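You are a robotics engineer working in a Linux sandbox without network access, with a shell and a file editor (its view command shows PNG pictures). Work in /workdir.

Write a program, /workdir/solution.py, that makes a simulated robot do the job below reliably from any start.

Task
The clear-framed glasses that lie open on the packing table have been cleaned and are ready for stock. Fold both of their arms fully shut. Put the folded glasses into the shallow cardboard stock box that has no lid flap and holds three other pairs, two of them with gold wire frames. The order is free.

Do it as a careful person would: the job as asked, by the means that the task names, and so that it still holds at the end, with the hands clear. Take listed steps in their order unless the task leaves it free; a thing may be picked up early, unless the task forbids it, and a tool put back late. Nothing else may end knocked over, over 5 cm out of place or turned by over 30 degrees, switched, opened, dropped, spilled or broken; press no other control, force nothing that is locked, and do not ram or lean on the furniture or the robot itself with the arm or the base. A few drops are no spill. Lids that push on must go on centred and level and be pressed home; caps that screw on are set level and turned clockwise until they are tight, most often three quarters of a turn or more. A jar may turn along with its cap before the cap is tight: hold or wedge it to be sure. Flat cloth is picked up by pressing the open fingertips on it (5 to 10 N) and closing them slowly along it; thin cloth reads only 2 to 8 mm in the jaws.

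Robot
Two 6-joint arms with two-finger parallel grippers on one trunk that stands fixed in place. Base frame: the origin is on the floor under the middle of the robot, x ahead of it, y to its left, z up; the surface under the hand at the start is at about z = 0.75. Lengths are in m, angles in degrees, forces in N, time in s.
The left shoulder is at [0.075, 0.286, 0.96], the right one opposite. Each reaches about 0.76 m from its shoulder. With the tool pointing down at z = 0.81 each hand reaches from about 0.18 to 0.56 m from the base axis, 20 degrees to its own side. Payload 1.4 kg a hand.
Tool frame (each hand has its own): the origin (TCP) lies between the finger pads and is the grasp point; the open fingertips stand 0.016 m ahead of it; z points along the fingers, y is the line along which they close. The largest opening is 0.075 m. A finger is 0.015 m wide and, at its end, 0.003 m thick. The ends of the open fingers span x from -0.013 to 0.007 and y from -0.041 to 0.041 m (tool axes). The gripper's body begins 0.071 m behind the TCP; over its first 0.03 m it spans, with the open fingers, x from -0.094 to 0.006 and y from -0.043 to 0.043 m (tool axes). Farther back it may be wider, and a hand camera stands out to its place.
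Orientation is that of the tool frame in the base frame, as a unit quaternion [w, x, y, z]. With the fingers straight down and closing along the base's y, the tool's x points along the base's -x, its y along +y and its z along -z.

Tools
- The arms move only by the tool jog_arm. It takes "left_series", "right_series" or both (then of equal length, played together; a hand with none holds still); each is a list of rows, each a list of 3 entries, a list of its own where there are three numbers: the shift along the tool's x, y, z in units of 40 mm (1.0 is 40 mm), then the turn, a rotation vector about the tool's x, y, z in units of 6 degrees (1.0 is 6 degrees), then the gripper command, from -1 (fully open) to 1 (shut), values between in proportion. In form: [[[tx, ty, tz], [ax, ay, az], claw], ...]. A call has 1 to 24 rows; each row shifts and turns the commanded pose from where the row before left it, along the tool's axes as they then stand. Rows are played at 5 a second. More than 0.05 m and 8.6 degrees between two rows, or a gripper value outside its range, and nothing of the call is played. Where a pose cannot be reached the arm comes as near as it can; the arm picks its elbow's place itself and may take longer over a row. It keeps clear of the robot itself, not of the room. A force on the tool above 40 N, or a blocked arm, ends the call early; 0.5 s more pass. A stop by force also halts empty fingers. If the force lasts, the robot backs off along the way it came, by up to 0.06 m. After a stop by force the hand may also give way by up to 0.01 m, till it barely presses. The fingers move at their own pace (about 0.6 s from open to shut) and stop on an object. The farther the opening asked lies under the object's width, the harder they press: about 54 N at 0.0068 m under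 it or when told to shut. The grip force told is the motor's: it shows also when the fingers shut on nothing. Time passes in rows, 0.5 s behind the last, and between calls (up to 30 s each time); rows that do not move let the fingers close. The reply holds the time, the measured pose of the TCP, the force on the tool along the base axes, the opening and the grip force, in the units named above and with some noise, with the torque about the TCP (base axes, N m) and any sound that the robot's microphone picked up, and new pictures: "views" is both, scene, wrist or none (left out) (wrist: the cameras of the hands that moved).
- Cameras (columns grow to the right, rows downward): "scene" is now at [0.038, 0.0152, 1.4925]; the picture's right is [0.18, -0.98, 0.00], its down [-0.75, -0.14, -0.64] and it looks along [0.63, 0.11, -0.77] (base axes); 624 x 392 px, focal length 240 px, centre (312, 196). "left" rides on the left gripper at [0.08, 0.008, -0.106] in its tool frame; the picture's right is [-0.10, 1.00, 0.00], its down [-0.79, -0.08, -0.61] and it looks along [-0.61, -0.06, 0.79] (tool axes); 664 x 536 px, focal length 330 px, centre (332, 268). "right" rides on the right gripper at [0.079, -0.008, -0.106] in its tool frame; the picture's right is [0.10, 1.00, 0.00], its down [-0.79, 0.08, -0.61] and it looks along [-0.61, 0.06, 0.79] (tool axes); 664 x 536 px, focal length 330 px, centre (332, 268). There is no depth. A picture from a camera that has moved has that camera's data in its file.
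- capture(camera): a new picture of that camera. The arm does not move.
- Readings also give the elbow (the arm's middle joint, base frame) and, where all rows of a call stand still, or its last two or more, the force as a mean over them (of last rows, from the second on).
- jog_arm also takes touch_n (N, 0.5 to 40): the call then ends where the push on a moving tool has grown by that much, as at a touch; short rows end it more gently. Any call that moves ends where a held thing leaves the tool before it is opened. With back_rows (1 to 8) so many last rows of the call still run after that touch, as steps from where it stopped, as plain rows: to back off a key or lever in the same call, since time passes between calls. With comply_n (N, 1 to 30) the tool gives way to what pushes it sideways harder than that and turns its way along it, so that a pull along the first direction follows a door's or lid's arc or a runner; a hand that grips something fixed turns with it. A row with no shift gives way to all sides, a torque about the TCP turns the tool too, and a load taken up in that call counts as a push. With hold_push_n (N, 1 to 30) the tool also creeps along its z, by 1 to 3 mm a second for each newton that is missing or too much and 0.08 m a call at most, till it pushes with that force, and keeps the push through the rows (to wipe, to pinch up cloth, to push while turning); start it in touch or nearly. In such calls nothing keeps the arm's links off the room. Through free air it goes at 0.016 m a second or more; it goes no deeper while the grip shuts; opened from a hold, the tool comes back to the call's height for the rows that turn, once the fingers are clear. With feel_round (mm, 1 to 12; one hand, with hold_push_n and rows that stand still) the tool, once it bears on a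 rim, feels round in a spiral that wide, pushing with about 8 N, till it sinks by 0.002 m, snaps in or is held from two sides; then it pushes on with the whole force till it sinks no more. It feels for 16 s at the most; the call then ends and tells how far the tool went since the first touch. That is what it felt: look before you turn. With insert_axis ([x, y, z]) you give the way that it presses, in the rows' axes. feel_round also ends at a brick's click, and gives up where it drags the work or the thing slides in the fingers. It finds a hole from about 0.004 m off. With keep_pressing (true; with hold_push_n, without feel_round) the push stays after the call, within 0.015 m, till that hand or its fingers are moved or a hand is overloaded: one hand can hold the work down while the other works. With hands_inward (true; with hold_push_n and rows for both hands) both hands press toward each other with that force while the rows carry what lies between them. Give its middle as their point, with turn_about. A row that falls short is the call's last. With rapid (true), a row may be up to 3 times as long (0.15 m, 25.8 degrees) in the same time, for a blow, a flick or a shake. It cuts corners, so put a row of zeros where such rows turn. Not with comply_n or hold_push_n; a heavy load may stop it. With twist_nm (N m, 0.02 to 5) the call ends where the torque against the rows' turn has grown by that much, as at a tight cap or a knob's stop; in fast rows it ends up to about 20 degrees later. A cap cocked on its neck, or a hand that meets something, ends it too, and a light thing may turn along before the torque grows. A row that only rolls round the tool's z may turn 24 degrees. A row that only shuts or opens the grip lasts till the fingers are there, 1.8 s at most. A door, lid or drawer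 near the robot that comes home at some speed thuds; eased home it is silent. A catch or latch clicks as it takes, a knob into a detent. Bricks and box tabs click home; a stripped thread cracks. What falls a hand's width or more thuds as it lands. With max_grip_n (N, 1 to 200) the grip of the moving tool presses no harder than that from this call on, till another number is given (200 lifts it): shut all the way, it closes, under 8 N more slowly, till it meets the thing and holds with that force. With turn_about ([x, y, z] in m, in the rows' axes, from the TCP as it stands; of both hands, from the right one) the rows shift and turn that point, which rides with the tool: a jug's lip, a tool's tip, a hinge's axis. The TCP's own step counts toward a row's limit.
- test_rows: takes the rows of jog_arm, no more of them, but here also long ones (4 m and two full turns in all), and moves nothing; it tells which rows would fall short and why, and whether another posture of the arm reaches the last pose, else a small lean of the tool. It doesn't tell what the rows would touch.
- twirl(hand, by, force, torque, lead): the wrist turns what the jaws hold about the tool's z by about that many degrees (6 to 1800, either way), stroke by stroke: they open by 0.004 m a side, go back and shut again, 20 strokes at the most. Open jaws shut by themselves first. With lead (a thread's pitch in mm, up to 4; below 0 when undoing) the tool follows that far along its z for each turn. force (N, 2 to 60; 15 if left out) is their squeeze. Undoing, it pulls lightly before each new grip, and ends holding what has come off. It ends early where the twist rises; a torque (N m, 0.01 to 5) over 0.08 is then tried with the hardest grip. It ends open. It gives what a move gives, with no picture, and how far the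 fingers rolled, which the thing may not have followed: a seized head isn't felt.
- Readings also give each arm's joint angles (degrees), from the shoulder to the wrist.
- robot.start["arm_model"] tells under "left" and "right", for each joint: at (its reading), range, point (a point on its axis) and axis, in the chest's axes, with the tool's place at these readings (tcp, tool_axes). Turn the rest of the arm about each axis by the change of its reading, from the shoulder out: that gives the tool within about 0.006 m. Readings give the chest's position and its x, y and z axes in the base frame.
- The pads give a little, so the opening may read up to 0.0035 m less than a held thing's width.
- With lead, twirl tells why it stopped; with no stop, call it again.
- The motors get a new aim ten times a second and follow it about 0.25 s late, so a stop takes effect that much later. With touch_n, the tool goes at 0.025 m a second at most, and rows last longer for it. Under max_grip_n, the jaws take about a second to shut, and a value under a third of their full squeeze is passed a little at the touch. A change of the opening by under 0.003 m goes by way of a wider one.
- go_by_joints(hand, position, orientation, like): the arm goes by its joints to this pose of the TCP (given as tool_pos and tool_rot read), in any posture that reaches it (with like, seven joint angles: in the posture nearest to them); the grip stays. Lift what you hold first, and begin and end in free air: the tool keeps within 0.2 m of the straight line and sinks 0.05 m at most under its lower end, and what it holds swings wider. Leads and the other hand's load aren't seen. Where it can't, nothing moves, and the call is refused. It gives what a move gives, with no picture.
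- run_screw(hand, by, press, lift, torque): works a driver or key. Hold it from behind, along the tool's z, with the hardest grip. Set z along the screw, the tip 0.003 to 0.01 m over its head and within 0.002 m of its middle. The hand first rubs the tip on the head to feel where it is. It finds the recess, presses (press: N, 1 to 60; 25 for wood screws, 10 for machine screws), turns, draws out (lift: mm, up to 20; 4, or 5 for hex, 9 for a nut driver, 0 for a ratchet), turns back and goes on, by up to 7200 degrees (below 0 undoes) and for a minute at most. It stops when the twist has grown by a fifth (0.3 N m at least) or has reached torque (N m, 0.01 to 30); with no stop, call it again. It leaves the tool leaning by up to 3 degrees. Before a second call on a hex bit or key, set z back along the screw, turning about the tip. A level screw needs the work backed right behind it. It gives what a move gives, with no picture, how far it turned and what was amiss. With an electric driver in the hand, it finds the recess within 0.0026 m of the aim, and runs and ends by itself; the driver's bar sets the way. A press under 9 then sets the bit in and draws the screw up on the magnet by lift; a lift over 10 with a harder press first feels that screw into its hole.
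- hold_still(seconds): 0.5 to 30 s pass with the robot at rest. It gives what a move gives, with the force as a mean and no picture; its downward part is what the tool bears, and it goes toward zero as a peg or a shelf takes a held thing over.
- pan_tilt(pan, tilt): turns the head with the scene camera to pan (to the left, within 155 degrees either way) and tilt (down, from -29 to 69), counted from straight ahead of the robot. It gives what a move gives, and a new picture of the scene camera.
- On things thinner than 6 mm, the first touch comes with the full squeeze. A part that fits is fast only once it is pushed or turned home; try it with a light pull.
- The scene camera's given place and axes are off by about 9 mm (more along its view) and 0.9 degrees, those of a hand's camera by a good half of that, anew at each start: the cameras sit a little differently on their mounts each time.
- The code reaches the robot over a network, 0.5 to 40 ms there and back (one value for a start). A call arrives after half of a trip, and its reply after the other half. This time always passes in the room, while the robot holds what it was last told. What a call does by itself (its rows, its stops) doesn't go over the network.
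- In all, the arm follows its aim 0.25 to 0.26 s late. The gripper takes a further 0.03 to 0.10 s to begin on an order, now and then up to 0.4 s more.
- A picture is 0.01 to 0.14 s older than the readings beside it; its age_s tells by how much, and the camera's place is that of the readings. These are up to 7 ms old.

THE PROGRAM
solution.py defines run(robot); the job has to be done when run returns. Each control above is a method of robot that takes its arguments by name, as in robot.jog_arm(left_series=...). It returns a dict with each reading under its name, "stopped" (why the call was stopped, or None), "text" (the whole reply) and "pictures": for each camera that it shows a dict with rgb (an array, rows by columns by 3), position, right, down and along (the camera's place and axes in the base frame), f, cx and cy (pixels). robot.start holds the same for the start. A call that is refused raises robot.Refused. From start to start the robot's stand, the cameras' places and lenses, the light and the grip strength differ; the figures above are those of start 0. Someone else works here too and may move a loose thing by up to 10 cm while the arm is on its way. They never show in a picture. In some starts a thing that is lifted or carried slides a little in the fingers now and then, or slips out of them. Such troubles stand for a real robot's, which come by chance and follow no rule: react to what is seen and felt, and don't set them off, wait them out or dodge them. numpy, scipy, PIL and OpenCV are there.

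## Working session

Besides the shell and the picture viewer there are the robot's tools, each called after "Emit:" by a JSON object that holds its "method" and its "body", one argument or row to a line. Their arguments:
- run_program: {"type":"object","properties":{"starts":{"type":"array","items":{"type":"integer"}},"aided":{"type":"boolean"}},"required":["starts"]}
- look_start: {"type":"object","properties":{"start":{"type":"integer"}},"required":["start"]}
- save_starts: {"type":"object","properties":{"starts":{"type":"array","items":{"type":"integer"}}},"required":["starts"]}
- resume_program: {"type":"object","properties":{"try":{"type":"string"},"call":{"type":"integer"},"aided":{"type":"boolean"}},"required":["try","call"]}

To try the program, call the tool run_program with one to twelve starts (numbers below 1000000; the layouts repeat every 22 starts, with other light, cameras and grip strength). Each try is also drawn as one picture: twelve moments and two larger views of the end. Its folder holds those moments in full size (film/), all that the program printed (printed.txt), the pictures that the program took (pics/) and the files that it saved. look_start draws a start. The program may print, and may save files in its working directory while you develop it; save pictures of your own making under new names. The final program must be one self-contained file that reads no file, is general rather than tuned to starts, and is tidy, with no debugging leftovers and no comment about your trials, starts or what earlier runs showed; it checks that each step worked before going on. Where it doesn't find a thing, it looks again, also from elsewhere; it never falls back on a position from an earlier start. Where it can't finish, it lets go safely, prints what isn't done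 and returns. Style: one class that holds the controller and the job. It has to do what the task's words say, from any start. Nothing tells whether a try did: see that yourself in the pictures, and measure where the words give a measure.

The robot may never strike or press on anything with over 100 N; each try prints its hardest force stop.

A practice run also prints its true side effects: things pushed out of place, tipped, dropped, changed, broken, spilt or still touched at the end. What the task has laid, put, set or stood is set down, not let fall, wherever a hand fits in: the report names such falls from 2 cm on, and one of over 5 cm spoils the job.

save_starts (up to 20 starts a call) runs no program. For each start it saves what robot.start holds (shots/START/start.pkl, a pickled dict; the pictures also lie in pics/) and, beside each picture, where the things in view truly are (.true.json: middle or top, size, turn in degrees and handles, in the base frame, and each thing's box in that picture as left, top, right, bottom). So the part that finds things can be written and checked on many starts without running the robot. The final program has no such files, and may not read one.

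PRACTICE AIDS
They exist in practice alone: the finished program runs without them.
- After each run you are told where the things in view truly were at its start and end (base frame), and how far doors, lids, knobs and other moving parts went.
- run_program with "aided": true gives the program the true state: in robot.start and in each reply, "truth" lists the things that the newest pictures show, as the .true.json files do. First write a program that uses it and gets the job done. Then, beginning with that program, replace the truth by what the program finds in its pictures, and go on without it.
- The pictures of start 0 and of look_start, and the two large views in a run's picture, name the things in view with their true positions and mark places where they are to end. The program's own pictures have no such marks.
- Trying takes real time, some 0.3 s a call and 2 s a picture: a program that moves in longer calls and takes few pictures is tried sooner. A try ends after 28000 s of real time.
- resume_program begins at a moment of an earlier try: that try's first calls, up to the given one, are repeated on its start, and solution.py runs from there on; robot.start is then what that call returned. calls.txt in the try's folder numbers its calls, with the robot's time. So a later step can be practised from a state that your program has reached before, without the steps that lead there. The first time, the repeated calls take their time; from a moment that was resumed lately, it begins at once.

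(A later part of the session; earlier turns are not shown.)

View /workdir/tmp/a.png

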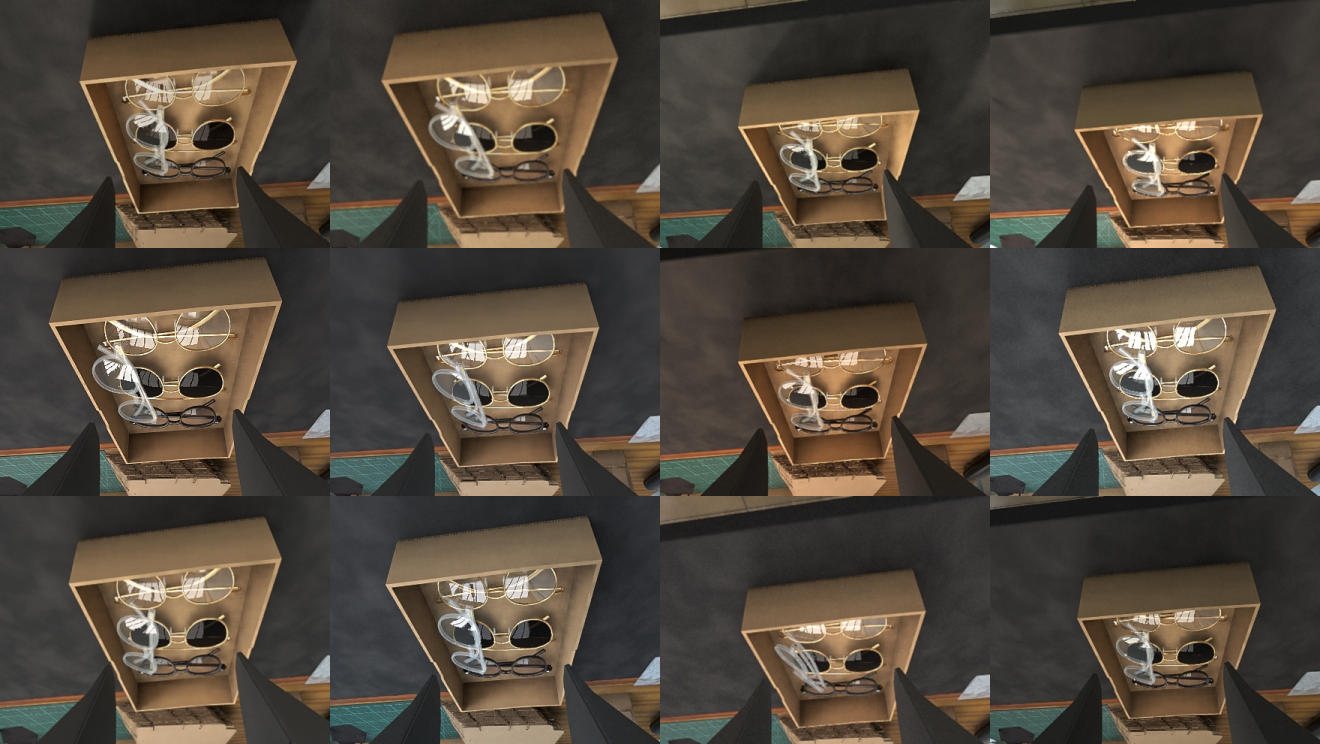

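Emit:
{"method": "run_program", "body": {
  "starts": [120,121,122,123,124,125,126,127,128,129]
}}

```text
start 120: the program ran to its end; ended at 223 s after 205 calls; force stops 0; side effects: none; picture: runs/043_start120/film.png
truly, at the start (base frame, m): right temple arm middle [0.489, 0.003, 0.758], turned to 0.5 degrees (shut 88.0, open 0.0); left temple arm middle [0.406, -0.093, 0.757], turned to 4.0 degrees (shut 85.0, open 0.0); clear glasses middle [0.498, -0.089, 0.773], turned -129.0 degrees; left stock box top [0.623, 0.156, 0.753], turned -135.0 degrees; clear plastic bag middle [0.406, -0.458, 0.753], its own corners [[0.356, -0.358, 0.755], [0.298, -0.429, 0.751], [0.461, -0.562, 0.751], [0.519, -0.491, 0.755]], 100% lying open; gold wire glasses middle [0.565, 0.214, 0.766], turned -133.0 degrees; clear plastic bag middle [0.388, -0.479, 0.758], its own corners [[0.327, -0.385, 0.759], [0.277, -0.462, 0.762], [0.452, -0.576, 0.753], [0.503, -0.5, 0.759]], 100% lying open; left temple arm middle [0.57, 0.204, 0.755], turned to 85.0 degrees (shut 85.0, open 0.0); clear plastic bag middle [0.39, -0.48, 0.755], its own corners [[0.316, -0.397, 0.754], [0.28, -0.48, 0.764], [0.47, -0.566, 0.753], [0.507, -0.482, 0.759]], 100% lying open; cutting mat middle [0.597, -0.335, 0.751], turned -135.0 degrees; right temple arm middle [0.576, 0.212, 0.761], turned to 87.6 degrees (shut 88.0, open 0.0); black lens cloth middle [0.55, -0.411, 0.754], its own corners [[0.536, -0.321, 0.752], [0.557, -0.398, 0.753], [0.553, -0.494, 0.769], [0.558, -0.417, 0.753]], 73% lying open; gold pilot sunglasses middle [0.615, 0.165, 0.766], turned -137.0 degrees
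truly, at the end (base frame, m): right temple arm middle [0.589, 0.15, 0.78], turned to 87.6 degrees (shut 88.0, open 0.0); left temple arm middle [0.597, 0.144, 0.773], turned to 85.0 degrees (shut 85.0, open 0.0); clear glasses middle [0.586, 0.14, 0.783], turned -50.0 degrees; left stock box top [0.623, 0.156, 0.753], turned -135.0 degrees; clear plastic bag middle [0.388, -0.479, 0.758], its own corners [[0.327, -0.385, 0.759], [0.277, -0.462, 0.762], [0.452, -0.576, 0.753], [0.503, -0.5, 0.759]], 100% lying open; clear plastic bag middle [0.39, -0.48, 0.755], its own corners [[0.316, -0.397, 0.754], [0.28, -0.48, 0.764], [0.47, -0.566, 0.753], [0.507, -0.482, 0.759]], 100% lying open; clear plastic bag middle [0.406, -0.458, 0.753], its own corners [[0.356, -0.358, 0.755], [0.298, -0.429, 0.751], [0.461, -0.562, 0.751], [0.519, -0.491, 0.755]], 100% lying open; clear plastic bag middle [0.412, -0.508, 0.761], its own corners [[0.329, -0.434, 0.761], [0.302, -0.521, 0.765], [0.501, -0.584, 0.761], [0.529, -0.497, 0.762]], 100% lying open; black lens cloth middle [0.55, -0.411, 0.754], its own corners [[0.536, -0.321, 0.752], [0.557, -0.398, 0.753], [0.553, -0.494, 0.769], [0.558, -0.417, 0.753]], 73% lying open; black mailer pile middle [0.294, -0.569, 0.758], turned -142.0 degrees; black mailer bag middle [0.252, -0.61, 0.77], its own corners [[0.221, -0.441, 0.77], [0.103, -0.525, 0.771], [0.288, -0.786, 0.77], [0.406, -0.702, 0.771]], 100% lying open; black mailer bag middle [0.25, -0.607, 0.767], its own corners [[0.211, -0.44, 0.767], [0.097, -0.529, 0.767], [0.294, -0.781, 0.767], [0.408, -0.691, 0.768]], 100% lying open; gold wire glasses middle [0.565, 0.214, 0.766], turned -133.0 degrees; cutting mat middle [0.597, -0.335, 0.751], turned -135.0 degrees; pink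 square glasses middle [0.583, -0.571, 0.768], turned -135.0 degrees
truly, parts that move: right temple arm turns from 88 (shut) to 0 (open) degrees: 0.5 at the start, 0.5 to 0.5 on the way, 0.5 at the end; left temple arm turns from 85 (shut) to 0 (open) degrees: 4 at the start, 4 to 4 on the way, 4 at the end; left temple arm turns from 85 (shut) to 0 (open) degrees: 85 at the start, 85 to 85 on the way, 85 at the end; right temple arm turns from 88 (shut) to 0 (open) degrees: 87.6 at the start, 87.6 to 87.6 on the way, 87.6 at the end; right temple arm turns from 88 (shut) to 0 (open) degrees: 0.5 at the start, 0.5 to 87.7 on the way, 87.6 at the end; left temple arm turns from 85 (shut) to 0 (open) degrees: 4 at the start, 4 to 85 on the way, 85 at the end; corner tab turns from 0 (shut) to 90 (open) degrees: 0 at the start, 0 to 0 on the way, 0 at the end; corner tab turns from 0 (shut) to 90 (open) degrees: 5 at the start, 0 to 5 on the way, 5 at the end
The glasses are folded and lie in the stock box.

start 121: the program ran to its end; ended at 300 s after 268 calls; force stops 0; side effects: none; picture: runs/043_start121/film.png
truly, at the start (base frame, m): right temple arm middle [0.524, -0.032, 0.758], turned to 0.5 degrees (shut 88.0, open 0.0); left temple arm middle [0.442, -0.129, 0.757], turned to 4.0 degrees (shut 85.0, open 0.0); clear glasses middle [0.533, -0.124, 0.773], turned -130.0 degrees; left stock box top [0.658, 0.121, 0.753], turned -135.0 degrees; gold wire glasses middle [0.601, 0.179, 0.766], turned -133.0 degrees; left temple arm middle [0.605, 0.169, 0.755], turned to 85.0 degrees (shut 85.0, open 0.0); right temple arm middle [0.612, 0.176, 0.761], turned to 87.6 degrees (shut 88.0, open 0.0); gold pilot sunglasses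 middle [0.65, 0.13, 0.766], turned -137.0 degrees; left stock box middle [0.658, 0.121, 0.779], turned -135.0 degrees
truly, at the end (base frame, m): right temple arm middle [0.622, 0.113, 0.779], turned to 87.6 degrees (shut 88.0, open 0.0); left temple arm middle [0.63, 0.107, 0.773], turned to 85.0 degrees (shut 85.0, open 0.0); clear glasses middle [0.619, 0.102, 0.782], turned -45.0 degrees; left stock box top [0.658, 0.121, 0.753], turned -135.0 degrees; clear plastic bag middle [0.423, -0.514, 0.758], its own corners [[0.362, -0.42, 0.759], [0.313, -0.497, 0.762], [0.488, -0.612, 0.753], [0.538, -0.535, 0.759]], 100% lying open; clear plastic bag middle [0.441, -0.494, 0.753], its own corners [[0.391, -0.394, 0.755], [0.333, -0.465, 0.751], [0.496, -0.597, 0.751], [0.554, -0.526, 0.755]], 100% lying open; clear plastic bag middle [0.426, -0.515, 0.755], its own corners [[0.351, -0.432, 0.754], [0.315, -0.516, 0.764], [0.505, -0.601, 0.753], [0.542, -0.518, 0.759]], 100% lying open; clear plastic bag middle [0.447, -0.543, 0.761], its own corners [[0.364, -0.47, 0.761], [0.337, -0.557, 0.765], [0.536, -0.619, 0.761], [0.564, -0.532, 0.762]], 100% lying open; black lens cloth middle [0.585, -0.446, 0.754], its own corners [[0.572, -0.356, 0.752], [0.592, -0.434, 0.753], [0.589, -0.529, 0.769], [0.593, -0.453, 0.753]], 73% lying open; black mailer pile middle [0.329, -0.605, 0.758], turned -142.0 degrees; black mailer bag middle [0.288, -0.646, 0.77], its own corners [[0.257, -0.477, 0.77], [0.138, -0.56, 0.771], [0.323, -0.821, 0.77], [0.441, -0.738, 0.771]], 100% lying open; black mailer bag middle [0.285, -0.643, 0.767], its own corners [[0.246, -0.475, 0.767], [0.132, -0.564, 0.767], [0.329, -0.816, 0.767], [0.443, -0.727, 0.768]], 100% lying open; cutting mat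 middle [0.632, -0.371, 0.751], turned -135.0 degrees
truly, parts that move: right temple arm turns from 88 (shut) to 0 (open) degrees: 0.5 at the start, 0.5 to 0.5 on the way, 0.5 at the end; left temple arm turns from 85 (shut) to 0 (open) degrees: 4 at the start, 4 to 4 on the way, 4 at the end; left temple arm turns from 85 (shut) to 0 (open) degrees: 85 at the start, 85 to 85 on the way, 85 at the end; right temple arm turns from 88 (shut) to 0 (open) degrees: 87.6 at the start, 87.6 to 87.6 on the way, 87.6 at the end; right temple arm turns from 88 (shut) to 0 (open) degrees: 0.5 at the start, 0.5 to 87.6 on the way, 87.6 at the end; left temple arm turns from 85 (shut) to 0 (open) degrees: 4 at the start, 4 to 85 on the way, 85 at the end; corner tab turns from 0 (shut) to 90 (open) degrees: 0 at the start, 0 to 0 on the way, 0 at the end; corner tab turns from 0 (shut) to 90 (open) degrees: 5 at the start, 0 to 5 on the way, 5 at the end
The glasses are folded and lie in the stock box.

start 122: the program ran to its end; ended at 329 s after 266 calls; force stops 0; side effects: none; picture: runs/043_start122/film.png
truly, at the start (base frame, m): right temple arm middle [0.559, -0.068, 0.758], turned to 0.5 degrees (shut 88.0, open 0.0); left temple arm middle [0.477, -0.164, 0.757], turned to 4.0 degrees (shut 85.0, open 0.0); clear glasses middle [0.568, -0.16, 0.773], turned -129.0 degrees; left stock box top [0.694, 0.086, 0.753], turned -135.0 degrees; gold wire glasses middle [0.636, 0.144, 0.766], turned -133.0 degrees
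truly, at the end (base frame, m): right temple arm middle [0.66, 0.078, 0.78], turned to 87.6 degrees (shut 88.0, open 0.0); left temple arm middle [0.668, 0.071, 0.774], turned to 85.0 degrees (shut 85.0, open 0.0); clear glasses middle [0.657, 0.067, 0.783], turned -49.0 degrees; left stock box top [0.694, 0.086, 0.753], turned -135.0 degrees; clear plastic bag middle [0.458, -0.55, 0.758], its own corners [[0.398, -0.456, 0.759], [0.348, -0.533, 0.762], [0.523, -0.647, 0.753], [0.573, -0.57, 0.759]], 100% lying open; clear plastic bag middle [0.477, -0.529, 0.753], its own corners [[0.426, -0.429, 0.755], [0.369, -0.5, 0.751], [0.532, -0.633, 0.751], [0.589, -0.561, 0.755]], 100% lying open; clear plastic bag middle [0.461, -0.551, 0.755], its own corners [[0.386, -0.468, 0.754], [0.351, -0.551, 0.764], [0.54, -0.637, 0.753], [0.578, -0.553, 0.759]], 100% lying open; clear plastic bag middle [0.483, -0.578, 0.761], its own corners [[0.4, -0.505, 0.761], [0.373, -0.592, 0.765], [0.571, -0.655, 0.761], [0.599, -0.567, 0.762]], 100% lying open; black mailer pile middle [0.364, -0.64, 0.758], turned -142.0 degrees
truly, parts that move: right temple arm turns from 88 (shut) to 0 (open) degrees: 0.5 at the start, 0.5 to 87.6 on the way, 87.6 at the end; left temple arm turns from 85 (shut) to 0 (open) degrees: 4 at the start, 4 to 85 on the way, 85 at the end; right temple arm turns from 88 (shut) to 0 (open) degrees: 0.5 at the start, 0.5 to 0.5 on the way, 0.5 at the end; left temple arm turns from 85 (shut) to 0 (open) degrees: 4 at the start, 4 to 4 on the way, 4 at the end; corner tab turns from 0 (shut) to 90 (open) degrees: 0 at the start, 0 to 0 on the way, 0 at the end; corner tab turns from 0 (shut) to 90 (open) degrees: 5 at the start, 0 to 5 on the way, 5 at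 the end; box near end wall turns from 0 (shut) to 90 (open) degrees: 3 at the start, 0 to 3 on the way, 0 at the end; box front wall turns from 0 (shut) to 90 (open) degrees: 0 at the start, 0 to 0 on the way, 0 at the end
Trouble: the left camera has lost the glasses.
Trouble: a move was stopped (stopped in row 3 (left hand): the held thing left the tool; the commanded pose is now the measured one).
The glasses are folded and lie in the stock box.

start 123: the program ran to its end; ended at 299 s after 273 calls; force stops 0; side effects: none; picture: runs/043_start123/film.png
truly, at the start (base frame, m): right temple arm middle [0.559, 0.003, 0.758], turned to 0.5 degrees (shut 88.0, open 0.0); left temple arm middle [0.477, -0.093, 0.757], turned to 4.0 degrees (shut 85.0, open 0.0); clear glasses middle [0.568, -0.089, 0.773], turned -129.0 degrees; left stock box top [0.694, 0.156, 0.753], turned -135.0 degrees
truly, at the end (base frame, m): right temple arm middle [0.655, 0.151, 0.779], turned to 87.6 degrees (shut 88.0, open 0.0); left temple arm middle [0.663, 0.145, 0.773], turned to 85.0 degrees (shut 85.0, open 0.0); clear glasses middle [0.652, 0.14, 0.782], turned -44.0 degrees; left stock box top [0.694, 0.156, 0.753], turned -135.0 degrees; clear plastic bag middle [0.458, -0.479, 0.758], its own corners [[0.398, -0.385, 0.759], [0.348, -0.462, 0.762], [0.523, -0.576, 0.753], [0.573, -0.5, 0.759]], 100% lying open; clear plastic bag middle [0.461, -0.48, 0.755], its own corners [[0.386, -0.397, 0.754], [0.351, -0.48, 0.764], [0.54, -0.566, 0.753], [0.578, -0.482, 0.759]], 100% lying open; clear plastic bag middle [0.477, -0.458, 0.753], its own corners [[0.426, -0.358, 0.755], [0.369, -0.429, 0.751], [0.532, -0.562, 0.751], [0.589,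 -0.491, 0.755]], 100% lying open; clear plastic bag middle [0.483, -0.508, 0.761], its own corners [[0.4, -0.434, 0.761], [0.373, -0.521, 0.765], [0.571, -0.584, 0.761], [0.599, -0.497, 0.762]], 100% lying open; black mailer pile middle [0.364, -0.569, 0.758], turned -142.0 degrees; black mailer bag middle [0.323, -0.61, 0.77], its own corners [[0.292, -0.441, 0.77], [0.174, -0.525, 0.771], [0.359, -0.786, 0.77], [0.477, -0.702, 0.771]], 100% lying open; black mailer bag middle [0.321, -0.607, 0.767], its own corners [[0.282, -0.44, 0.767], [0.168, -0.529, 0.767], [0.365, -0.781, 0.767], [0.479, -0.691, 0.768]], 100% lying open; black lens cloth middle [0.62, -0.411, 0.754], its own corners [[0.607, -0.321, 0.752], [0.628, -0.398, 0.753], [0.624, -0.494, 0.769], [0.629, -0.417, 0.753]], 73% lying open
truly, parts that move: right temple arm turns from 88 (shut) to 0 (open) degrees: 0.5 at the start, 0.5 to 87.7 on the way, 87.6 at the end; left temple arm turns from 85 (shut) to 0 (open) degrees: 4 at the start, 3.9 to 85 on the way, 85 at the end; corner tab turns from 0 (shut) to 90 (open) degrees: 0 at the start, 0 to 0 on the way, 0 at the end; corner tab turns from 0 (shut) to 90 (open) degrees: 5 at the start, 0 to 5 on the way, 5 at the end; box near end wall turns from 0 (shut) to 90 (open) degrees: 3 at the start, 0 to 3 on the way, 3 at the end; box front wall turns from 0 (shut) to 90 (open) degrees: 0 at the start, 0 to 0 on the way, 0 at the end; box front wall turns from 0 (shut) to 90 (open) degrees: -0 at the start, -0 to -0 on the way, -0 at the end; box near end wall turns from 0 (shut) to 90 (open) degrees: 0 at the start, 0 to 0 on the way, 0 at the end
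The glasses are folded and lie in the stock box.

start 124: the program ran to its end; ended at 228 s after 208 calls; force stops 0; side effects: none; picture: runs/043_start124/film.png
truly, at the start (base frame, m): right temple arm middle [0.489, 0.003, 0.758], turned to 0.5 degrees (shut 88.0, open 0.0); left temple arm middle [0.406, -0.093, 0.757], turned to 4.0 degrees (shut 85.0, open 0.0); clear glasses middle [0.498, -0.089, 0.773], turned -129.0 degrees; left stock box top [0.623, 0.156, 0.753], turned -135.0 degrees; gold wire glasses middle [0.565, 0.214, 0.766], turned -133.0 degrees; left temple arm middle [0.57, 0.204, 0.755], turned to 85.0 degrees (shut 85.0, open 0.0); right temple arm middle [0.576, 0.212, 0.761], turned to 87.6 degrees (shut 88.0, open 0.0); gold pilot sunglasses middle [0.615, 0.165, 0.766], turned -137.0 degrees; left stock box middle [0.623, 0.156, 0.779], turned -135.0 degrees; clear plastic bag middle [0.406, -0.458, 0.753], its own corners [[0.356, -0.358, 0.755], [0.298, -0.429, 0.751], [0.461, -0.562, 0.751], [0.519, -0.491, 0.755]], 100% lying open; clear plastic bag middle [0.388, -0.479, 0.758], its own corners [[0.327, -0.385, 0.759], [0.277, -0.462, 0.762], [0.452, -0.576, 0.753], [0.503, -0.5, 0.759]], 100% lying open; brown oval glasses middle [0.664, 0.115, 0.766], turned -135.0 degrees; clear plastic bag middle [0.39, -0.48, 0.755], its own corners [[0.316, -0.397, 0.754], [0.28, -0.48, 0.764], [0.47, -0.566, 0.753], [0.507, -0.482, 0.759]], 100% lying open; cutting mat middle [0.597, -0.335, 0.751], turned -135.0 degrees; left temple arm middle [0.668, 0.106, 0.755], turned to 85.0 degrees (shut 85.0, open 0.0); right temple arm middle [0.674, 0.113, 0.761], turned to 87.6 degrees (shut 88.0, open 0.0)
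truly, at the end (base frame, m): right temple arm middle [0.594, 0.146, 0.779], turned to 87.6 degrees (shut 88.0, open 0.0); left temple arm middle [0.601, 0.14, 0.773], turned to 85.0 degrees (shut 85.0, open 0.0); clear glasses middle [0.591, 0.136, 0.783], turned -47.0 degrees; left stock box top [0.623, 0.156, 0.753], turned -135.0 degrees; clear plastic bag middle [0.388, -0.479, 0.758], its own corners [[0.327, -0.385, 0.759], [0.277, -0.462, 0.762], [0.452, -0.576, 0.753], [0.503, -0.5, 0.759]], 100% lying open; clear plastic bag middle [0.39, -0.48, 0.755], its own corners [[0.316, -0.397, 0.754], [0.28, -0.48, 0.764], [0.47, -0.566, 0.753], [0.507, -0.482, 0.759]], 100% lying open; clear plastic bag middle [0.406, -0.458, 0.753], its own corners [[0.356, -0.358, 0.755], [0.298, -0.429, 0.751], [0.461, -0.562, 0.751], [0.519, -0.491, 0.755]], 100% lying open; clear plastic bag middle [0.412, -0.508, 0.761], its own corners [[0.329, -0.434, 0.761], [0.302, -0.521, 0.765], [0.501, -0.584, 0.761], [0.529, -0.497, 0.762]], 100% lying open; black mailer pile middle [0.294, -0.569, 0.758], turned -142.0 degrees; black mailer bag middle [0.252, -0.61, 0.77], its own corners [[0.221, -0.441, 0.77], [0.103, -0.525, 0.771], [0.288, -0.786, 0.77], [0.406, -0.702, 0.771]], 100% lying open; black lens cloth middle [0.55, -0.411, 0.754], its own corners [[0.536, -0.321, 0.752], [0.557, -0.398, 0.753], [0.553, -0.494, 0.769], [0.558, -0.417, 0.753]], 73% lying open; black mailer bag middle [0.25, -0.607, 0.767], its own corners [[0.211, -0.44, 0.767], [0.097, -0.529, 0.767], [0.294, -0.781, 0.767], [0.408, -0.691, 0.768]], 100% lying open; gold wire glasses middle [0.565, 0.214, 0.766], turned -133.0 degrees
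truly, parts that move: right temple arm turns from 88 (shut) to 0 (open) degrees: 0.5 at the start, 0.4 to 0.5 on the way, 0.4 at the end; left temple arm turns from 85 (shut) to 0 (open) degrees: 4 at the start, 4 to 4 on the way, 4 at the end; left temple arm turns from 85 (shut) to 0 (open) degrees: 85 at the start, 85 to 85 on the way, 85 at the end; right temple arm turns from 88 (shut) to 0 (open) degrees: 87.6 at the start, 87.6 to 87.6 on the way, 87.6 at the end; left temple arm turns from 85 (shut) to 0 (open) degrees: 85 at the start, 85 to 85 on the way, 85 at the end; right temple arm turns from 88 (shut) to 0 (open) degrees: 87.6 at the start, 87.6 to 87.7 on the way, 87.6 at the end; right temple arm turns from 88 (shut) to 0 (open) degrees: 0.5 at the start, 0.5 to 87.7 on the way, 87.6 at the end; left temple arm turns from 85 (shut) to 0 (open) degrees: 4 at the start, 4 to 85 on the way, 85 at the end
The glasses are folded and lie in the stock box.

start 125: the program ran to its end; ended at 285 s after 247 calls; force stops 0; side effects: none; picture: runs/043_start125/film.png
truly, at the start (base frame, m): right temple arm middle [0.524, -0.032, 0.758], turned to 0.5 degrees (shut 88.0, open 0.0); left temple arm middle [0.442, -0.129, 0.757], turned to 4.0 degrees (shut 85.0, open 0.0); clear glasses middle [0.533, -0.124, 0.773], turned -129.0 degrees; left stock box top [0.658, 0.121, 0.753], turned -135.0 degrees; gold wire glasses middle [0.601, 0.179, 0.766], turned -133.0 degrees; left temple arm middle [0.605, 0.169, 0.755], turned to 85.0 degrees (shut 85.0, open 0.0); right temple arm middle [0.612, 0.176, 0.761], turned to 87.6 degrees (shut 88.0, open 0.0); gold pilot sunglasses middle [0.65, 0.13, 0.766], turned -137.0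 degrees; left stock box middle [0.658, 0.121, 0.779], turned -135.0 degrees
truly, at the end (base frame, m): right temple arm middle [0.608, 0.108, 0.782], turned to 87.7 degrees (shut 88.0, open 0.0); left temple arm middle [0.615, 0.1, 0.788], turned to 85.0 degrees (shut 85.0, open 0.0); clear glasses middle [0.618, 0.111, 0.778], turned -46.0 degrees; left stock box top [0.658, 0.121, 0.753], turned -135.0 degrees; clear plastic bag middle [0.423, -0.514, 0.758], its own corners [[0.362, -0.42, 0.759], [0.313, -0.497, 0.762], [0.488, -0.612, 0.753], [0.538, -0.535, 0.759]], 100% lying open; clear plastic bag middle [0.441, -0.494, 0.753], its own corners [[0.391, -0.394, 0.755], [0.333, -0.465, 0.751], [0.496, -0.597, 0.751], [0.554, -0.526, 0.755]], 100% lying open; clear plastic bag middle [0.426, -0.515, 0.755], its own corners [[0.351, -0.432, 0.754], [0.315, -0.516, 0.764], [0.505, -0.601, 0.753], [0.543, -0.518, 0.759]], 100% lying open; clear plastic bag middle [0.448, -0.543, 0.761], its own corners [[0.364, -0.469, 0.761], [0.337, -0.557, 0.765], [0.536, -0.619, 0.761], [0.564, -0.532, 0.762]], 100% lying open; black mailer pile middle [0.329, -0.604, 0.758], turned -142.0 degrees; black lens cloth middle [0.585, -0.446, 0.754], its own corners [[0.572, -0.356, 0.752], [0.592, -0.434, 0.753], [0.589, -0.529, 0.769], [0.593, -0.453, 0.753]], 73% lying open; black mailer bag middle [0.288, -0.646, 0.77], its own corners [[0.257, -0.476, 0.77], [0.139, -0.56, 0.771], [0.324, -0.821, 0.77], [0.442, -0.737, 0.771]], 100% lying open; black mailer bag middle [0.286, -0.643, 0.767], its own corners [[0.246, -0.475, 0.767], [0.132, -0.564, 0.767], [0.33, -0.816, 0.767], [0.444, -0.727, 0.768]], 100% lying open
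truly, parts that move: right temple arm turns from 88 (shut) to 0 (open) degrees: 0.5 at the start, 0.5 to 0.5 on the way, 0.5 at the end; left temple arm turns from 85 (shut) to 0 (open) degrees: 4 at the start, 4 to 4 on the way, 4 at the end; left temple arm turns from 85 (shut) to 0 (open) degrees: 85 at the start, 85 to 85 on the way, 85 at the end; right temple arm turns from 88 (shut) to 0 (open) degrees: 87.6 at the start, 87.6 to 87.6 on the way, 87.6 at the end; right temple arm turns from 88 (shut) to 0 (open) degrees: 0.5 at the start, 0.5 to 87.7 on the way, 87.7 at the end; left temple arm turns from 85 (shut) to 0 (open) degrees: 4 at the start, 4 to 85 on the way, 85 at the end; corner tab turns from 0 (shut) to 90 (open) degrees: 0 at the start, 0 to 0 on the way, 0 at the end; corner tab turns from 0 (shut) to 90 (open) degrees: 5 at the start, 0 to 5 on the way, 5 at the end
Trouble: a move was stopped (stopped in row 3 (left hand): the held thing left the tool; the commanded pose is now the measured one).
The glasses are folded and lie in the stock box.

start 126: the program ran to its end; ended at 236 s after 220 calls; force stops 0; side effects: none; picture: runs/043_start126/film.png
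truly, at the start (base frame, m): right temple arm middle [0.559, -0.068, 0.758], turned to 0.5 degrees (shut 88.0, open 0.0); left temple arm middle [0.477, -0.164, 0.757], turned to 4.0 degrees (shut 85.0, open 0.0); clear glasses middle [0.568, -0.16, 0.773], turned -130.0 degrees; left stock box top [0.694, 0.086, 0.753], turned -135.0 degrees; gold wire glasses middle [0.636, 0.144, 0.766], turned -133.0 degrees; left temple arm middle [0.64, 0.134, 0.755], turned to 85.0 degrees (shut 85.0, open 0.0); right temple arm middle [0.647, 0.141, 0.761], turned to 87.6 degrees (shut 88.0, open 0.0); clear plastic bag middle [0.477, -0.529, 0.753], its own corners [[0.426, -0.429, 0.755], [0.368, -0.5, 0.751], [0.531, -0.633, 0.751], [0.589, -0.561, 0.755]], 100% lying open; clear plastic bag middle [0.458, -0.55, 0.758], its own corners [[0.398, -0.456, 0.759], [0.348, -0.533, 0.762], [0.523, -0.647, 0.753], [0.573, -0.57, 0.759]], 100% lying open; clear plastic bag middle [0.461, -0.551, 0.755], its own corners [[0.386, -0.468, 0.754], [0.351, -0.551, 0.764], [0.54, -0.637, 0.753], [0.578, -0.553, 0.759]], 100% lying open; gold pilot sunglasses middle [0.686, 0.094, 0.766], turned -137.0 degrees; left stock box middle [0.694, 0.086, 0.779], turned -135.0 degrees
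truly, at the end (base frame, m): right temple arm middle [0.662, 0.067, 0.779], turned to 87.6 degrees (shut 88.0, open 0.0); left temple arm middle [0.669, 0.06, 0.773], turned to 85.0 degrees (shut 85.0, open 0.0); clear glasses middle [0.658, 0.057, 0.782], turned -51.0 degrees; left stock box top [0.694, 0.086, 0.753], turned -135.0 degrees; clear plastic bag middle [0.458, -0.55, 0.758], its own corners [[0.398, -0.456, 0.759], [0.348, -0.533, 0.762], [0.523, -0.647, 0.753], [0.573, -0.57, 0.759]], 100% lying open; clear plastic bag middle [0.477, -0.529, 0.753], its own corners [[0.426, -0.429, 0.755], [0.368, -0.5, 0.751], [0.531, -0.633, 0.751], [0.589, -0.561, 0.755]], 100% lying open; clear plastic bag middle [0.461, -0.551, 0.755], its own corners [[0.386, -0.468, 0.754], [0.351, -0.551, 0.764], [0.54, -0.637, 0.753], [0.578, -0.553, 0.759]], 100% lying open; clear plastic bag middle [0.483, -0.578, 0.761], its own corners [[0.399, -0.505, 0.761], [0.372, -0.592, 0.765], [0.571, -0.655, 0.761], [0.599, -0.567, 0.762]], 100% lying open; black mailer pile middle [0.364, -0.64, 0.758], turned -142.0 degrees; black mailer bag middle [0.323, -0.681, 0.77], its own corners [[0.292, -0.512, 0.77], [0.174, -0.596, 0.771], [0.359, -0.857, 0.77], [0.477, -0.773, 0.771]], 100% lying open; black mailer bag middle [0.321, -0.678, 0.767], its own corners [[0.282, -0.51, 0.767], [0.168, -0.6, 0.767], [0.365, -0.852, 0.767], [0.479, -0.762, 0.768]], 100% lying open
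truly, parts that move: right temple arm turns from 88 (shut) to 0 (open) degrees: 0.5 at the start, 0.5 to 0.5 on the way, 0.5 at the end; left temple arm turns from 85 (shut) to 0 (open) degrees: 4 at the start, 4 to 4 on the way, 4 at the end; left temple arm turns from 85 (shut) to 0 (open) degrees: 85 at the start, 85 to 85 on the way, 85 at the end; right temple arm turns from 88 (shut) to 0 (open) degrees: 87.6 at the start, 87.6 to 87.6 on the way, 87.6 at the end; right temple arm turns from 88 (shut) to 0 (open) degrees: 0.5 at the start, 0.5 to 87.7 on the way, 87.6 at the end; left temple arm turns from 85 (shut) to 0 (open) degrees: 4 at the start, 4 to 85 on the way, 85 at the end; corner tab turns from 0 (shut) to 90 (open) degrees: 0 at the start, 0 to 0 on the way, 0 at the end; corner tab turns from 0 (shut) to 90 (open) degrees: 5 at the start, 0 to 5 on the way, 5 at the end
The glasses are folded and lie in the stock box.

start 127: the program ran to its end; ended at 229 s after 209 calls; force stops 0; side effects: none; picture: runs/043_start127/film.png
truly, at the start (base frame, m): right temple arm middle [0.559, 0.003, 0.758], turned to 0.5 degrees (shut 88.0, open 0.0); left temple arm middle [0.477, -0.093, 0.757], turned to 4.0 degrees (shut 85.0, open 0.0); clear glasses middle [0.568, -0.089, 0.773], turned -129.0 degrees; left stock box top [0.694, 0.156, 0.753], turned -135.0 degrees; gold wire glasses middle [0.636, 0.214, 0.766], turned -133.0 degrees; left temple arm middle [0.64, 0.204, 0.755], turned to 85.0 degrees (shut 85.0, open 0.0); right temple arm middle [0.647, 0.212, 0.761], turned to 87.6 degrees (shut 88.0, open 0.0); gold pilot sunglasses middle [0.686, 0.165, 0.766], turned -137.0 degrees
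truly, at the end (base frame, m): right temple arm middle [0.66, 0.151, 0.78], turned to 87.7 degrees (shut 88.0, open 0.0); left temple arm middle [0.667, 0.145, 0.773], turned to 85.0 degrees (shut 85.0, open 0.0); clear glasses middle [0.657, 0.141, 0.783], turned -45.0 degrees; left stock box top [0.694, 0.156, 0.753], turned -135.0 degrees; clear plastic bag middle [0.458, -0.479, 0.758], its own corners [[0.398, -0.385, 0.759], [0.348, -0.462, 0.762], [0.523, -0.576, 0.753], [0.573, -0.5, 0.759]], 100% lying open; clear plastic bag middle [0.461, -0.48, 0.755], its own corners [[0.386, -0.397, 0.754], [0.351, -0.48, 0.764], [0.54, -0.566, 0.753], [0.578, -0.482, 0.759]], 100% lying open; clear plastic bag middle [0.477, -0.458, 0.753], its own corners [[0.426, -0.358, 0.755], [0.369, -0.429, 0.751], [0.532, -0.562, 0.751], [0.589, -0.491, 0.755]], 100% lying open; clear plastic bag middle [0.483, -0.508, 0.761], its own corners [[0.4, -0.434, 0.761], [0.373, -0.521, 0.765], [0.571, -0.584, 0.761], [0.599, -0.497, 0.762]], 100% lying open; black mailer pile middle [0.364, -0.569, 0.758], turned -142.0 degrees; black mailer bag middle [0.323, -0.61, 0.77], its own corners [[0.292, -0.441, 0.77], [0.174, -0.525, 0.771], [0.359, -0.786, 0.77], [0.477, -0.702, 0.771]], 100% lying open; black mailer bag middle [0.321, -0.607, 0.767], its own corners [[0.282, -0.44, 0.767], [0.168, -0.529, 0.767], [0.365, -0.781, 0.767], [0.479, -0.691, 0.768]], 100% lying open
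truly, parts that move: right temple arm turns from 88 (shut) to 0 (open) degrees: 0.5 at the start, 0.5 to 0.5 on the way, 0.5 at the end; left temple arm turns from 85 (shut) to 0 (open) degrees: 4 at the start, 4 to 4 on the way, 4 at the end; left temple arm turns from 85 (shut) to 0 (open) degrees: 85 at the start, 85 to 85 on the way, 85 at the end; right temple arm turns from 88 (shut) to 0 (open) degrees: 87.6 at the start, 87.6 to 87.6 on the way, 87.6 at the end; right temple arm turns from 88 (shut) to 0 (open) degrees: 0.5 at the start, 0.5 to 87.7 on the way, 87.7 at the end; left temple arm turns from 85 (shut) to 0 (open) degrees: 4 at the start, 4 to 85 on the way, 85 at the end; corner tab turns from 0 (shut) to 90 (open) degrees: 0 at the start, 0 to 0 on the way, 0 at the end; corner tab turns from 0 (shut) to 90 (open) degrees: 5 at the start, 0 to 5 on the way, 0 at the end
The glasses are folded and lie in the stock box.

start 128: the program ran to its end; ended at 222 s after 205 calls; force stops 0; side effects: none; picture: runs/043_start128/film.png
truly, at the start (base frame, m): right temple arm middle [0.489, 0.003, 0.758], turned to 0.5 degrees (shut 88.0, open 0.0); left temple arm middle [0.406, -0.093, 0.757], turned to 4.0 degrees (shut 85.0, open 0.0); clear glasses middle [0.498, -0.089, 0.773], turned -130.0 degrees; left stock box top [0.623, 0.156, 0.753], turned -135.0 degrees; gold wire glasses middle [0.565, 0.214, 0.766], turned -133.0 degrees; left temple arm middle [0.57, 0.204, 0.755], turned to 85.0 degrees (shut 85.0, open 0.0); right temple arm middle [0.576, 0.212, 0.761], turned to 87.6 degrees (shut 88.0, open 0.0); clear plastic bag middle [0.406, -0.458, 0.753], its own corners [[0.356, -0.358, 0.755], [0.298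, -0.429, 0.751], [0.461, -0.562, 0.751], [0.518, -0.491, 0.755]], 100% lying open; clear plastic bag middle [0.387, -0.479, 0.758], its own corners [[0.327, -0.385, 0.759], [0.277, -0.462, 0.762], [0.452, -0.576, 0.753], [0.503, -0.5, 0.759]], 100% lying open; gold pilot sunglasses middle [0.615, 0.165, 0.766], turned -137.0 degrees; clear plastic bag middle [0.39, -0.48, 0.755], its own corners [[0.315, -0.397, 0.754], [0.28, -0.481, 0.764], [0.47, -0.566, 0.753], [0.507, -0.482, 0.759]], 100% lying open; left stock box middle [0.623, 0.156, 0.779], turned -135.0 degrees; cutting mat middle [0.597, -0.335, 0.751], turned -135.0 degrees
truly, at the end (base frame, m): right temple arm middle [0.589, 0.146, 0.779], turned to 87.7 degrees (shut 88.0, open 0.0); left temple arm middle [0.597, 0.14, 0.773], turned to 85.0 degrees (shut 85.0, open 0.0); clear glasses middle [0.586, 0.135, 0.782], turned -46.0 degrees; left stock box top [0.623, 0.156, 0.753], turned -135.0 degrees; clear plastic bag middle [0.387, -0.479, 0.758], its own corners [[0.327, -0.385, 0.759], [0.277, -0.462, 0.762], [0.452, -0.576, 0.753], [0.503, -0.5, 0.759]], 100% lying open; clear plastic bag middle [0.406, -0.458, 0.753], its own corners [[0.356, -0.358, 0.755], [0.298, -0.429, 0.751], [0.461, -0.562, 0.751], [0.518, -0.491, 0.755]], 100% lying open; clear plastic bag middle [0.39, -0.48, 0.755], its own corners [[0.315, -0.397, 0.754], [0.28, -0.481, 0.764], [0.47, -0.566, 0.753], [0.507, -0.482, 0.759]], 100% lying open; clear plastic bag middle [0.412, -0.508, 0.761], its own corners [[0.329, -0.434, 0.761], [0.302, -0.521, 0.765], [0.5, -0.584, 0.761], [0.528, -0.497, 0.762]], 100% lying open; black lens cloth middle [0.55, -0.411, 0.754], its own corners [[0.536, -0.321, 0.752], [0.557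, -0.398, 0.753], [0.553, -0.494, 0.769], [0.558, -0.417, 0.753]], 73% lying open; black mailer pile middle [0.294, -0.569, 0.758], turned -142.0 degrees; black mailer bag middle [0.252, -0.61, 0.77], its own corners [[0.221, -0.441, 0.77], [0.103, -0.525, 0.771], [0.288, -0.786, 0.77], [0.406, -0.702, 0.771]], 100% lying open; black mailer bag middle [0.25, -0.607, 0.767], its own corners [[0.211, -0.44, 0.767], [0.097, -0.529, 0.767], [0.294, -0.781, 0.767], [0.408, -0.692, 0.768]], 100% lying open; cutting mat middle [0.597, -0.335, 0.751], turned -135.0 degrees; pink square glasses middle [0.582, -0.571, 0.768], turned -135.0 degrees; right stock box flap middle [0.677, -0.549, 0.841], turned to -3.0 degrees (shut 90.0, open 0.0); gold wire glasses middle [0.565, 0.214, 0.766], turned -133.0 degrees
truly, parts that move: right temple arm turns from 88 (shut) to 0 (open) degrees: 0.5 at the start, 0.5 to 0.5 on the way, 0.5 at the end; left temple arm turns from 85 (shut) to 0 (open) degrees: 4 at the start, 4 to 4 on the way, 4 at the end; left temple arm turns from 85 (shut) to 0 (open) degrees: 85 at the start, 85 to 85 on the way, 85 at the end; right temple arm turns from 88 (shut) to 0 (open) degrees: 87.6 at the start, 87.6 to 87.6 on the way, 87.6 at the end; right temple arm turns from 88 (shut) to 0 (open) degrees: 0.5 at the start, 0.5 to 87.7 on the way, 87.7 at the end; left temple arm turns from 85 (shut) to 0 (open) degrees: 4 at the start, 4 to 85 on the way, 85 at the end; right stock box flap turns from 90 (shut) to 0 (open) degrees: -3 at the start, -3 to -3 on the way, -3 at the end; corner tab turns from 0 (shut) to 90 (open) degrees: 0 at the start, 0 to 0 on the way, 0 at the end
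The glasses are folded and lie in the stock box.

start 129: the program ran to its end; ended at 257 s after 213 calls; force stops 0; side effects: none; picture: runs/043_start129/film.png
truly, at the start (base frame, m): right temple arm middle [0.524, -0.032, 0.758], turned to 0.5 degrees (shut 88.0, open 0.0); left temple arm middle [0.442, -0.129, 0.757], turned to 4.0 degrees (shut 85.0, open 0.0); clear glasses middle [0.533, -0.124, 0.773], turned -129.0 degrees; left stock box top [0.658, 0.121, 0.753], turned -135.0 degrees; gold wire glasses middle [0.601, 0.179, 0.766], turned -133.0 degrees; left temple arm middle [0.605, 0.169, 0.755], turned to 85.0 degrees (shut 85.0, open 0.0); right temple arm middle [0.612, 0.176, 0.761], turned to 87.6 degrees (shut 88.0, open 0.0)
truly, at the end (base frame, m): right temple arm middle [0.628, 0.114, 0.779], turned to 87.7 degrees (shut 88.0, open 0.0); left temple arm middle [0.636, 0.108, 0.773], turned to 85.0 degrees (shut 85.0, open 0.0); clear glasses middle [0.626, 0.103, 0.783], turned -41.0 degrees; left stock box top [0.658, 0.121, 0.753], turned -135.0 degrees; clear plastic bag middle [0.423, -0.514, 0.758], its own corners [[0.362, -0.42, 0.759], [0.313, -0.497, 0.762], [0.488, -0.612, 0.753], [0.538, -0.535, 0.759]], 100% lying open; clear plastic bag middle [0.441, -0.494, 0.753], its own corners [[0.391, -0.394, 0.755], [0.333, -0.465, 0.751], [0.496, -0.597, 0.751], [0.554, -0.526, 0.755]], 100% lying open; clear plastic bag middle [0.426, -0.515, 0.755], its own corners [[0.351, -0.432, 0.754], [0.315, -0.516, 0.764], [0.505, -0.601, 0.753], [0.543, -0.518, 0.759]], 100% lying open; clear plastic bag middle [0.448, -0.543, 0.761], its own corners [[0.364, -0.469, 0.761], [0.337, -0.557, 0.765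], [0.536, -0.619, 0.761], [0.564, -0.532, 0.762]], 100% lying open; black mailer pile middle [0.329, -0.604, 0.758], turned -142.0 degrees; black lens cloth middle [0.585, -0.446, 0.754], its own corners [[0.572, -0.356, 0.752], [0.592, -0.434, 0.753], [0.589, -0.529, 0.769], [0.593, -0.453, 0.753]], 73% lying open; black mailer bag middle [0.288, -0.646, 0.77], its own corners [[0.257, -0.476, 0.77], [0.139, -0.56, 0.771], [0.324, -0.821, 0.77], [0.442, -0.737, 0.771]], 100% lying open; black mailer bag middle [0.286, -0.643, 0.767], its own corners [[0.246, -0.475, 0.767], [0.132, -0.564, 0.767], [0.33, -0.816, 0.767], [0.444, -0.727, 0.768]], 100% lying open
truly, parts that move: right temple arm turns from 88 (shut) to 0 (open) degrees: 0.5 at the start, 0.5 to 0.5 on the way, 0.5 at the end; left temple arm turns from 85 (shut) to 0 (open) degrees: 4 at the start, 4 to 4 on the way, 4 at the end; left temple arm turns from 85 (shut) to 0 (open) degrees: 85 at the start, 85 to 85 on the way, 85 at the end; right temple arm turns from 88 (shut) to 0 (open) degrees: 87.6 at the start, 87.6 to 87.6 on the way, 87.6 at the end; right temple arm turns from 88 (shut) to 0 (open) degrees: 0.5 at the start, 0.5 to 87.7 on the way, 87.7 at the end; left temple arm turns from 85 (shut) to 0 (open) degrees: 4 at the start, 4 to 85 on the way, 85 at the end; corner tab turns from 0 (shut) to 90 (open) degrees: 0 at the start, 0 to 0 on the way, 0 at the end; corner tab turns from 0 (shut) to 90 (open) degrees: 5 at the start, 0 to 5 on the way, 0 at the end
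Trouble: the left camera has lost the glasses.
The glasses are folded and lie in the stock box.
```

```bash
cd /workdir; python3 - <<'EOF'
import cv2,numpy as np,glob,os
rows=[]
for s in (121,122,123,125,129):
    fs=sorted(glob.glob(f'runs/043_start{s}/pics/*_scene.png'))[2::2]
    print(s,[os.path.basename(f)[:3] for f in fs])
    ims=[]
    for f in fs[:4]:
        im=cv2.resize(cv2.imread(f)[90:300,180:460],(300,225),interpolation=cv2.INTER_CUBIC)
        cv2.putText(im,f'{s}/{os.path.basename(f)[:3]}',(4,218),0,.5,(0,255,255),1); ims.append(im)
    rows.append(np.hstack(ims+[ims[0]*0]*(4-len(ims))))
cv2.imwrite('tmp/a.png',np.vstack(rows))
fs=sorted(glob.glob('runs/043_start125/pics/*_left.png'))[-12:]
ims=[]
for f in fs:
    im=cv2.resize(cv2.imread(f)[0:360,92:572],(300,225),interpolation=cv2.INTER_AREA)
    cv2.putText(im,os.path.basename(f)[:3],(4,218),0,.5,(0,255,255),1); ims.append(im)
cv2.imwrite('tmp/b.png',np.vstack([np.hstack(ims[i:i+4]) for i in (0,4,8)]))
EOF
```

```text
121 ['012', '210', '240']
122 ['012', '180', '202', '243']
123 ['012', '217', '241']
125 ['012', '180', '223']
129 ['012', '169', '185']
```

View /workdir/tmp/a.png

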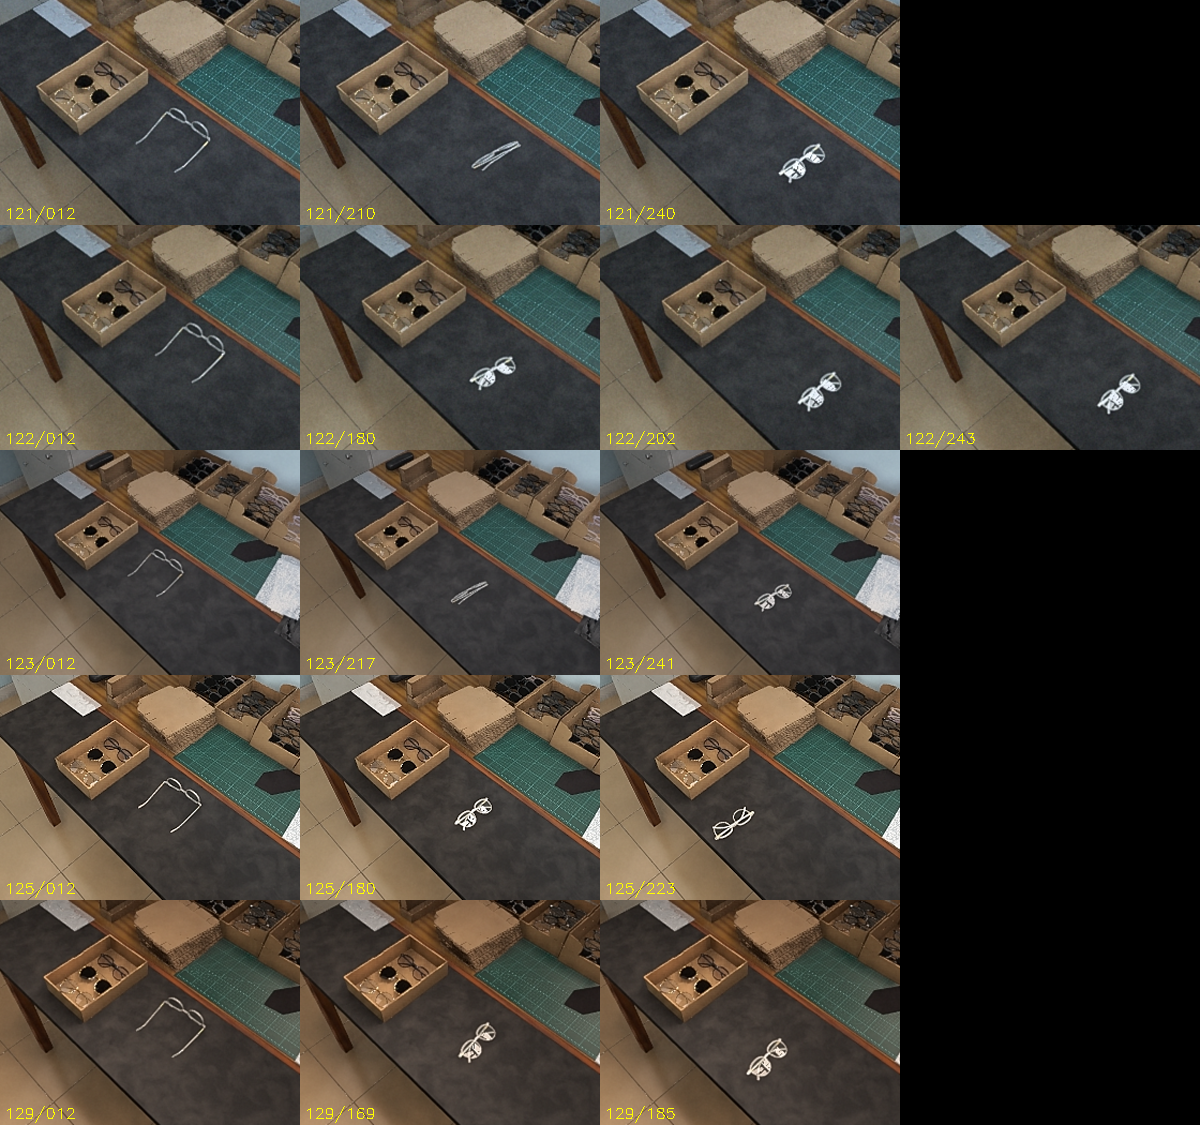

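View /workdir/tmp/b.png

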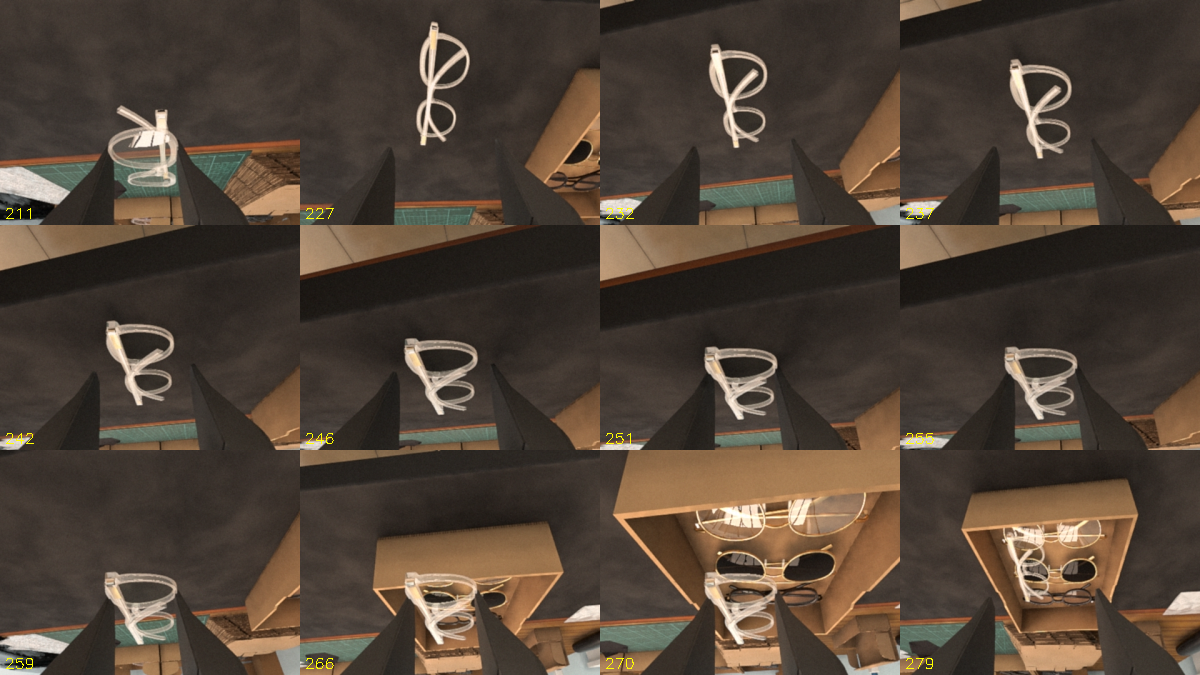

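```bash
cd /workdir && cmp solution.py keep/final_v2.py && cmp solution.py runs/043_start129/solution.py && echo "solution.py is the file that was tried"
```

```text
solution.py is the file that was tried
```

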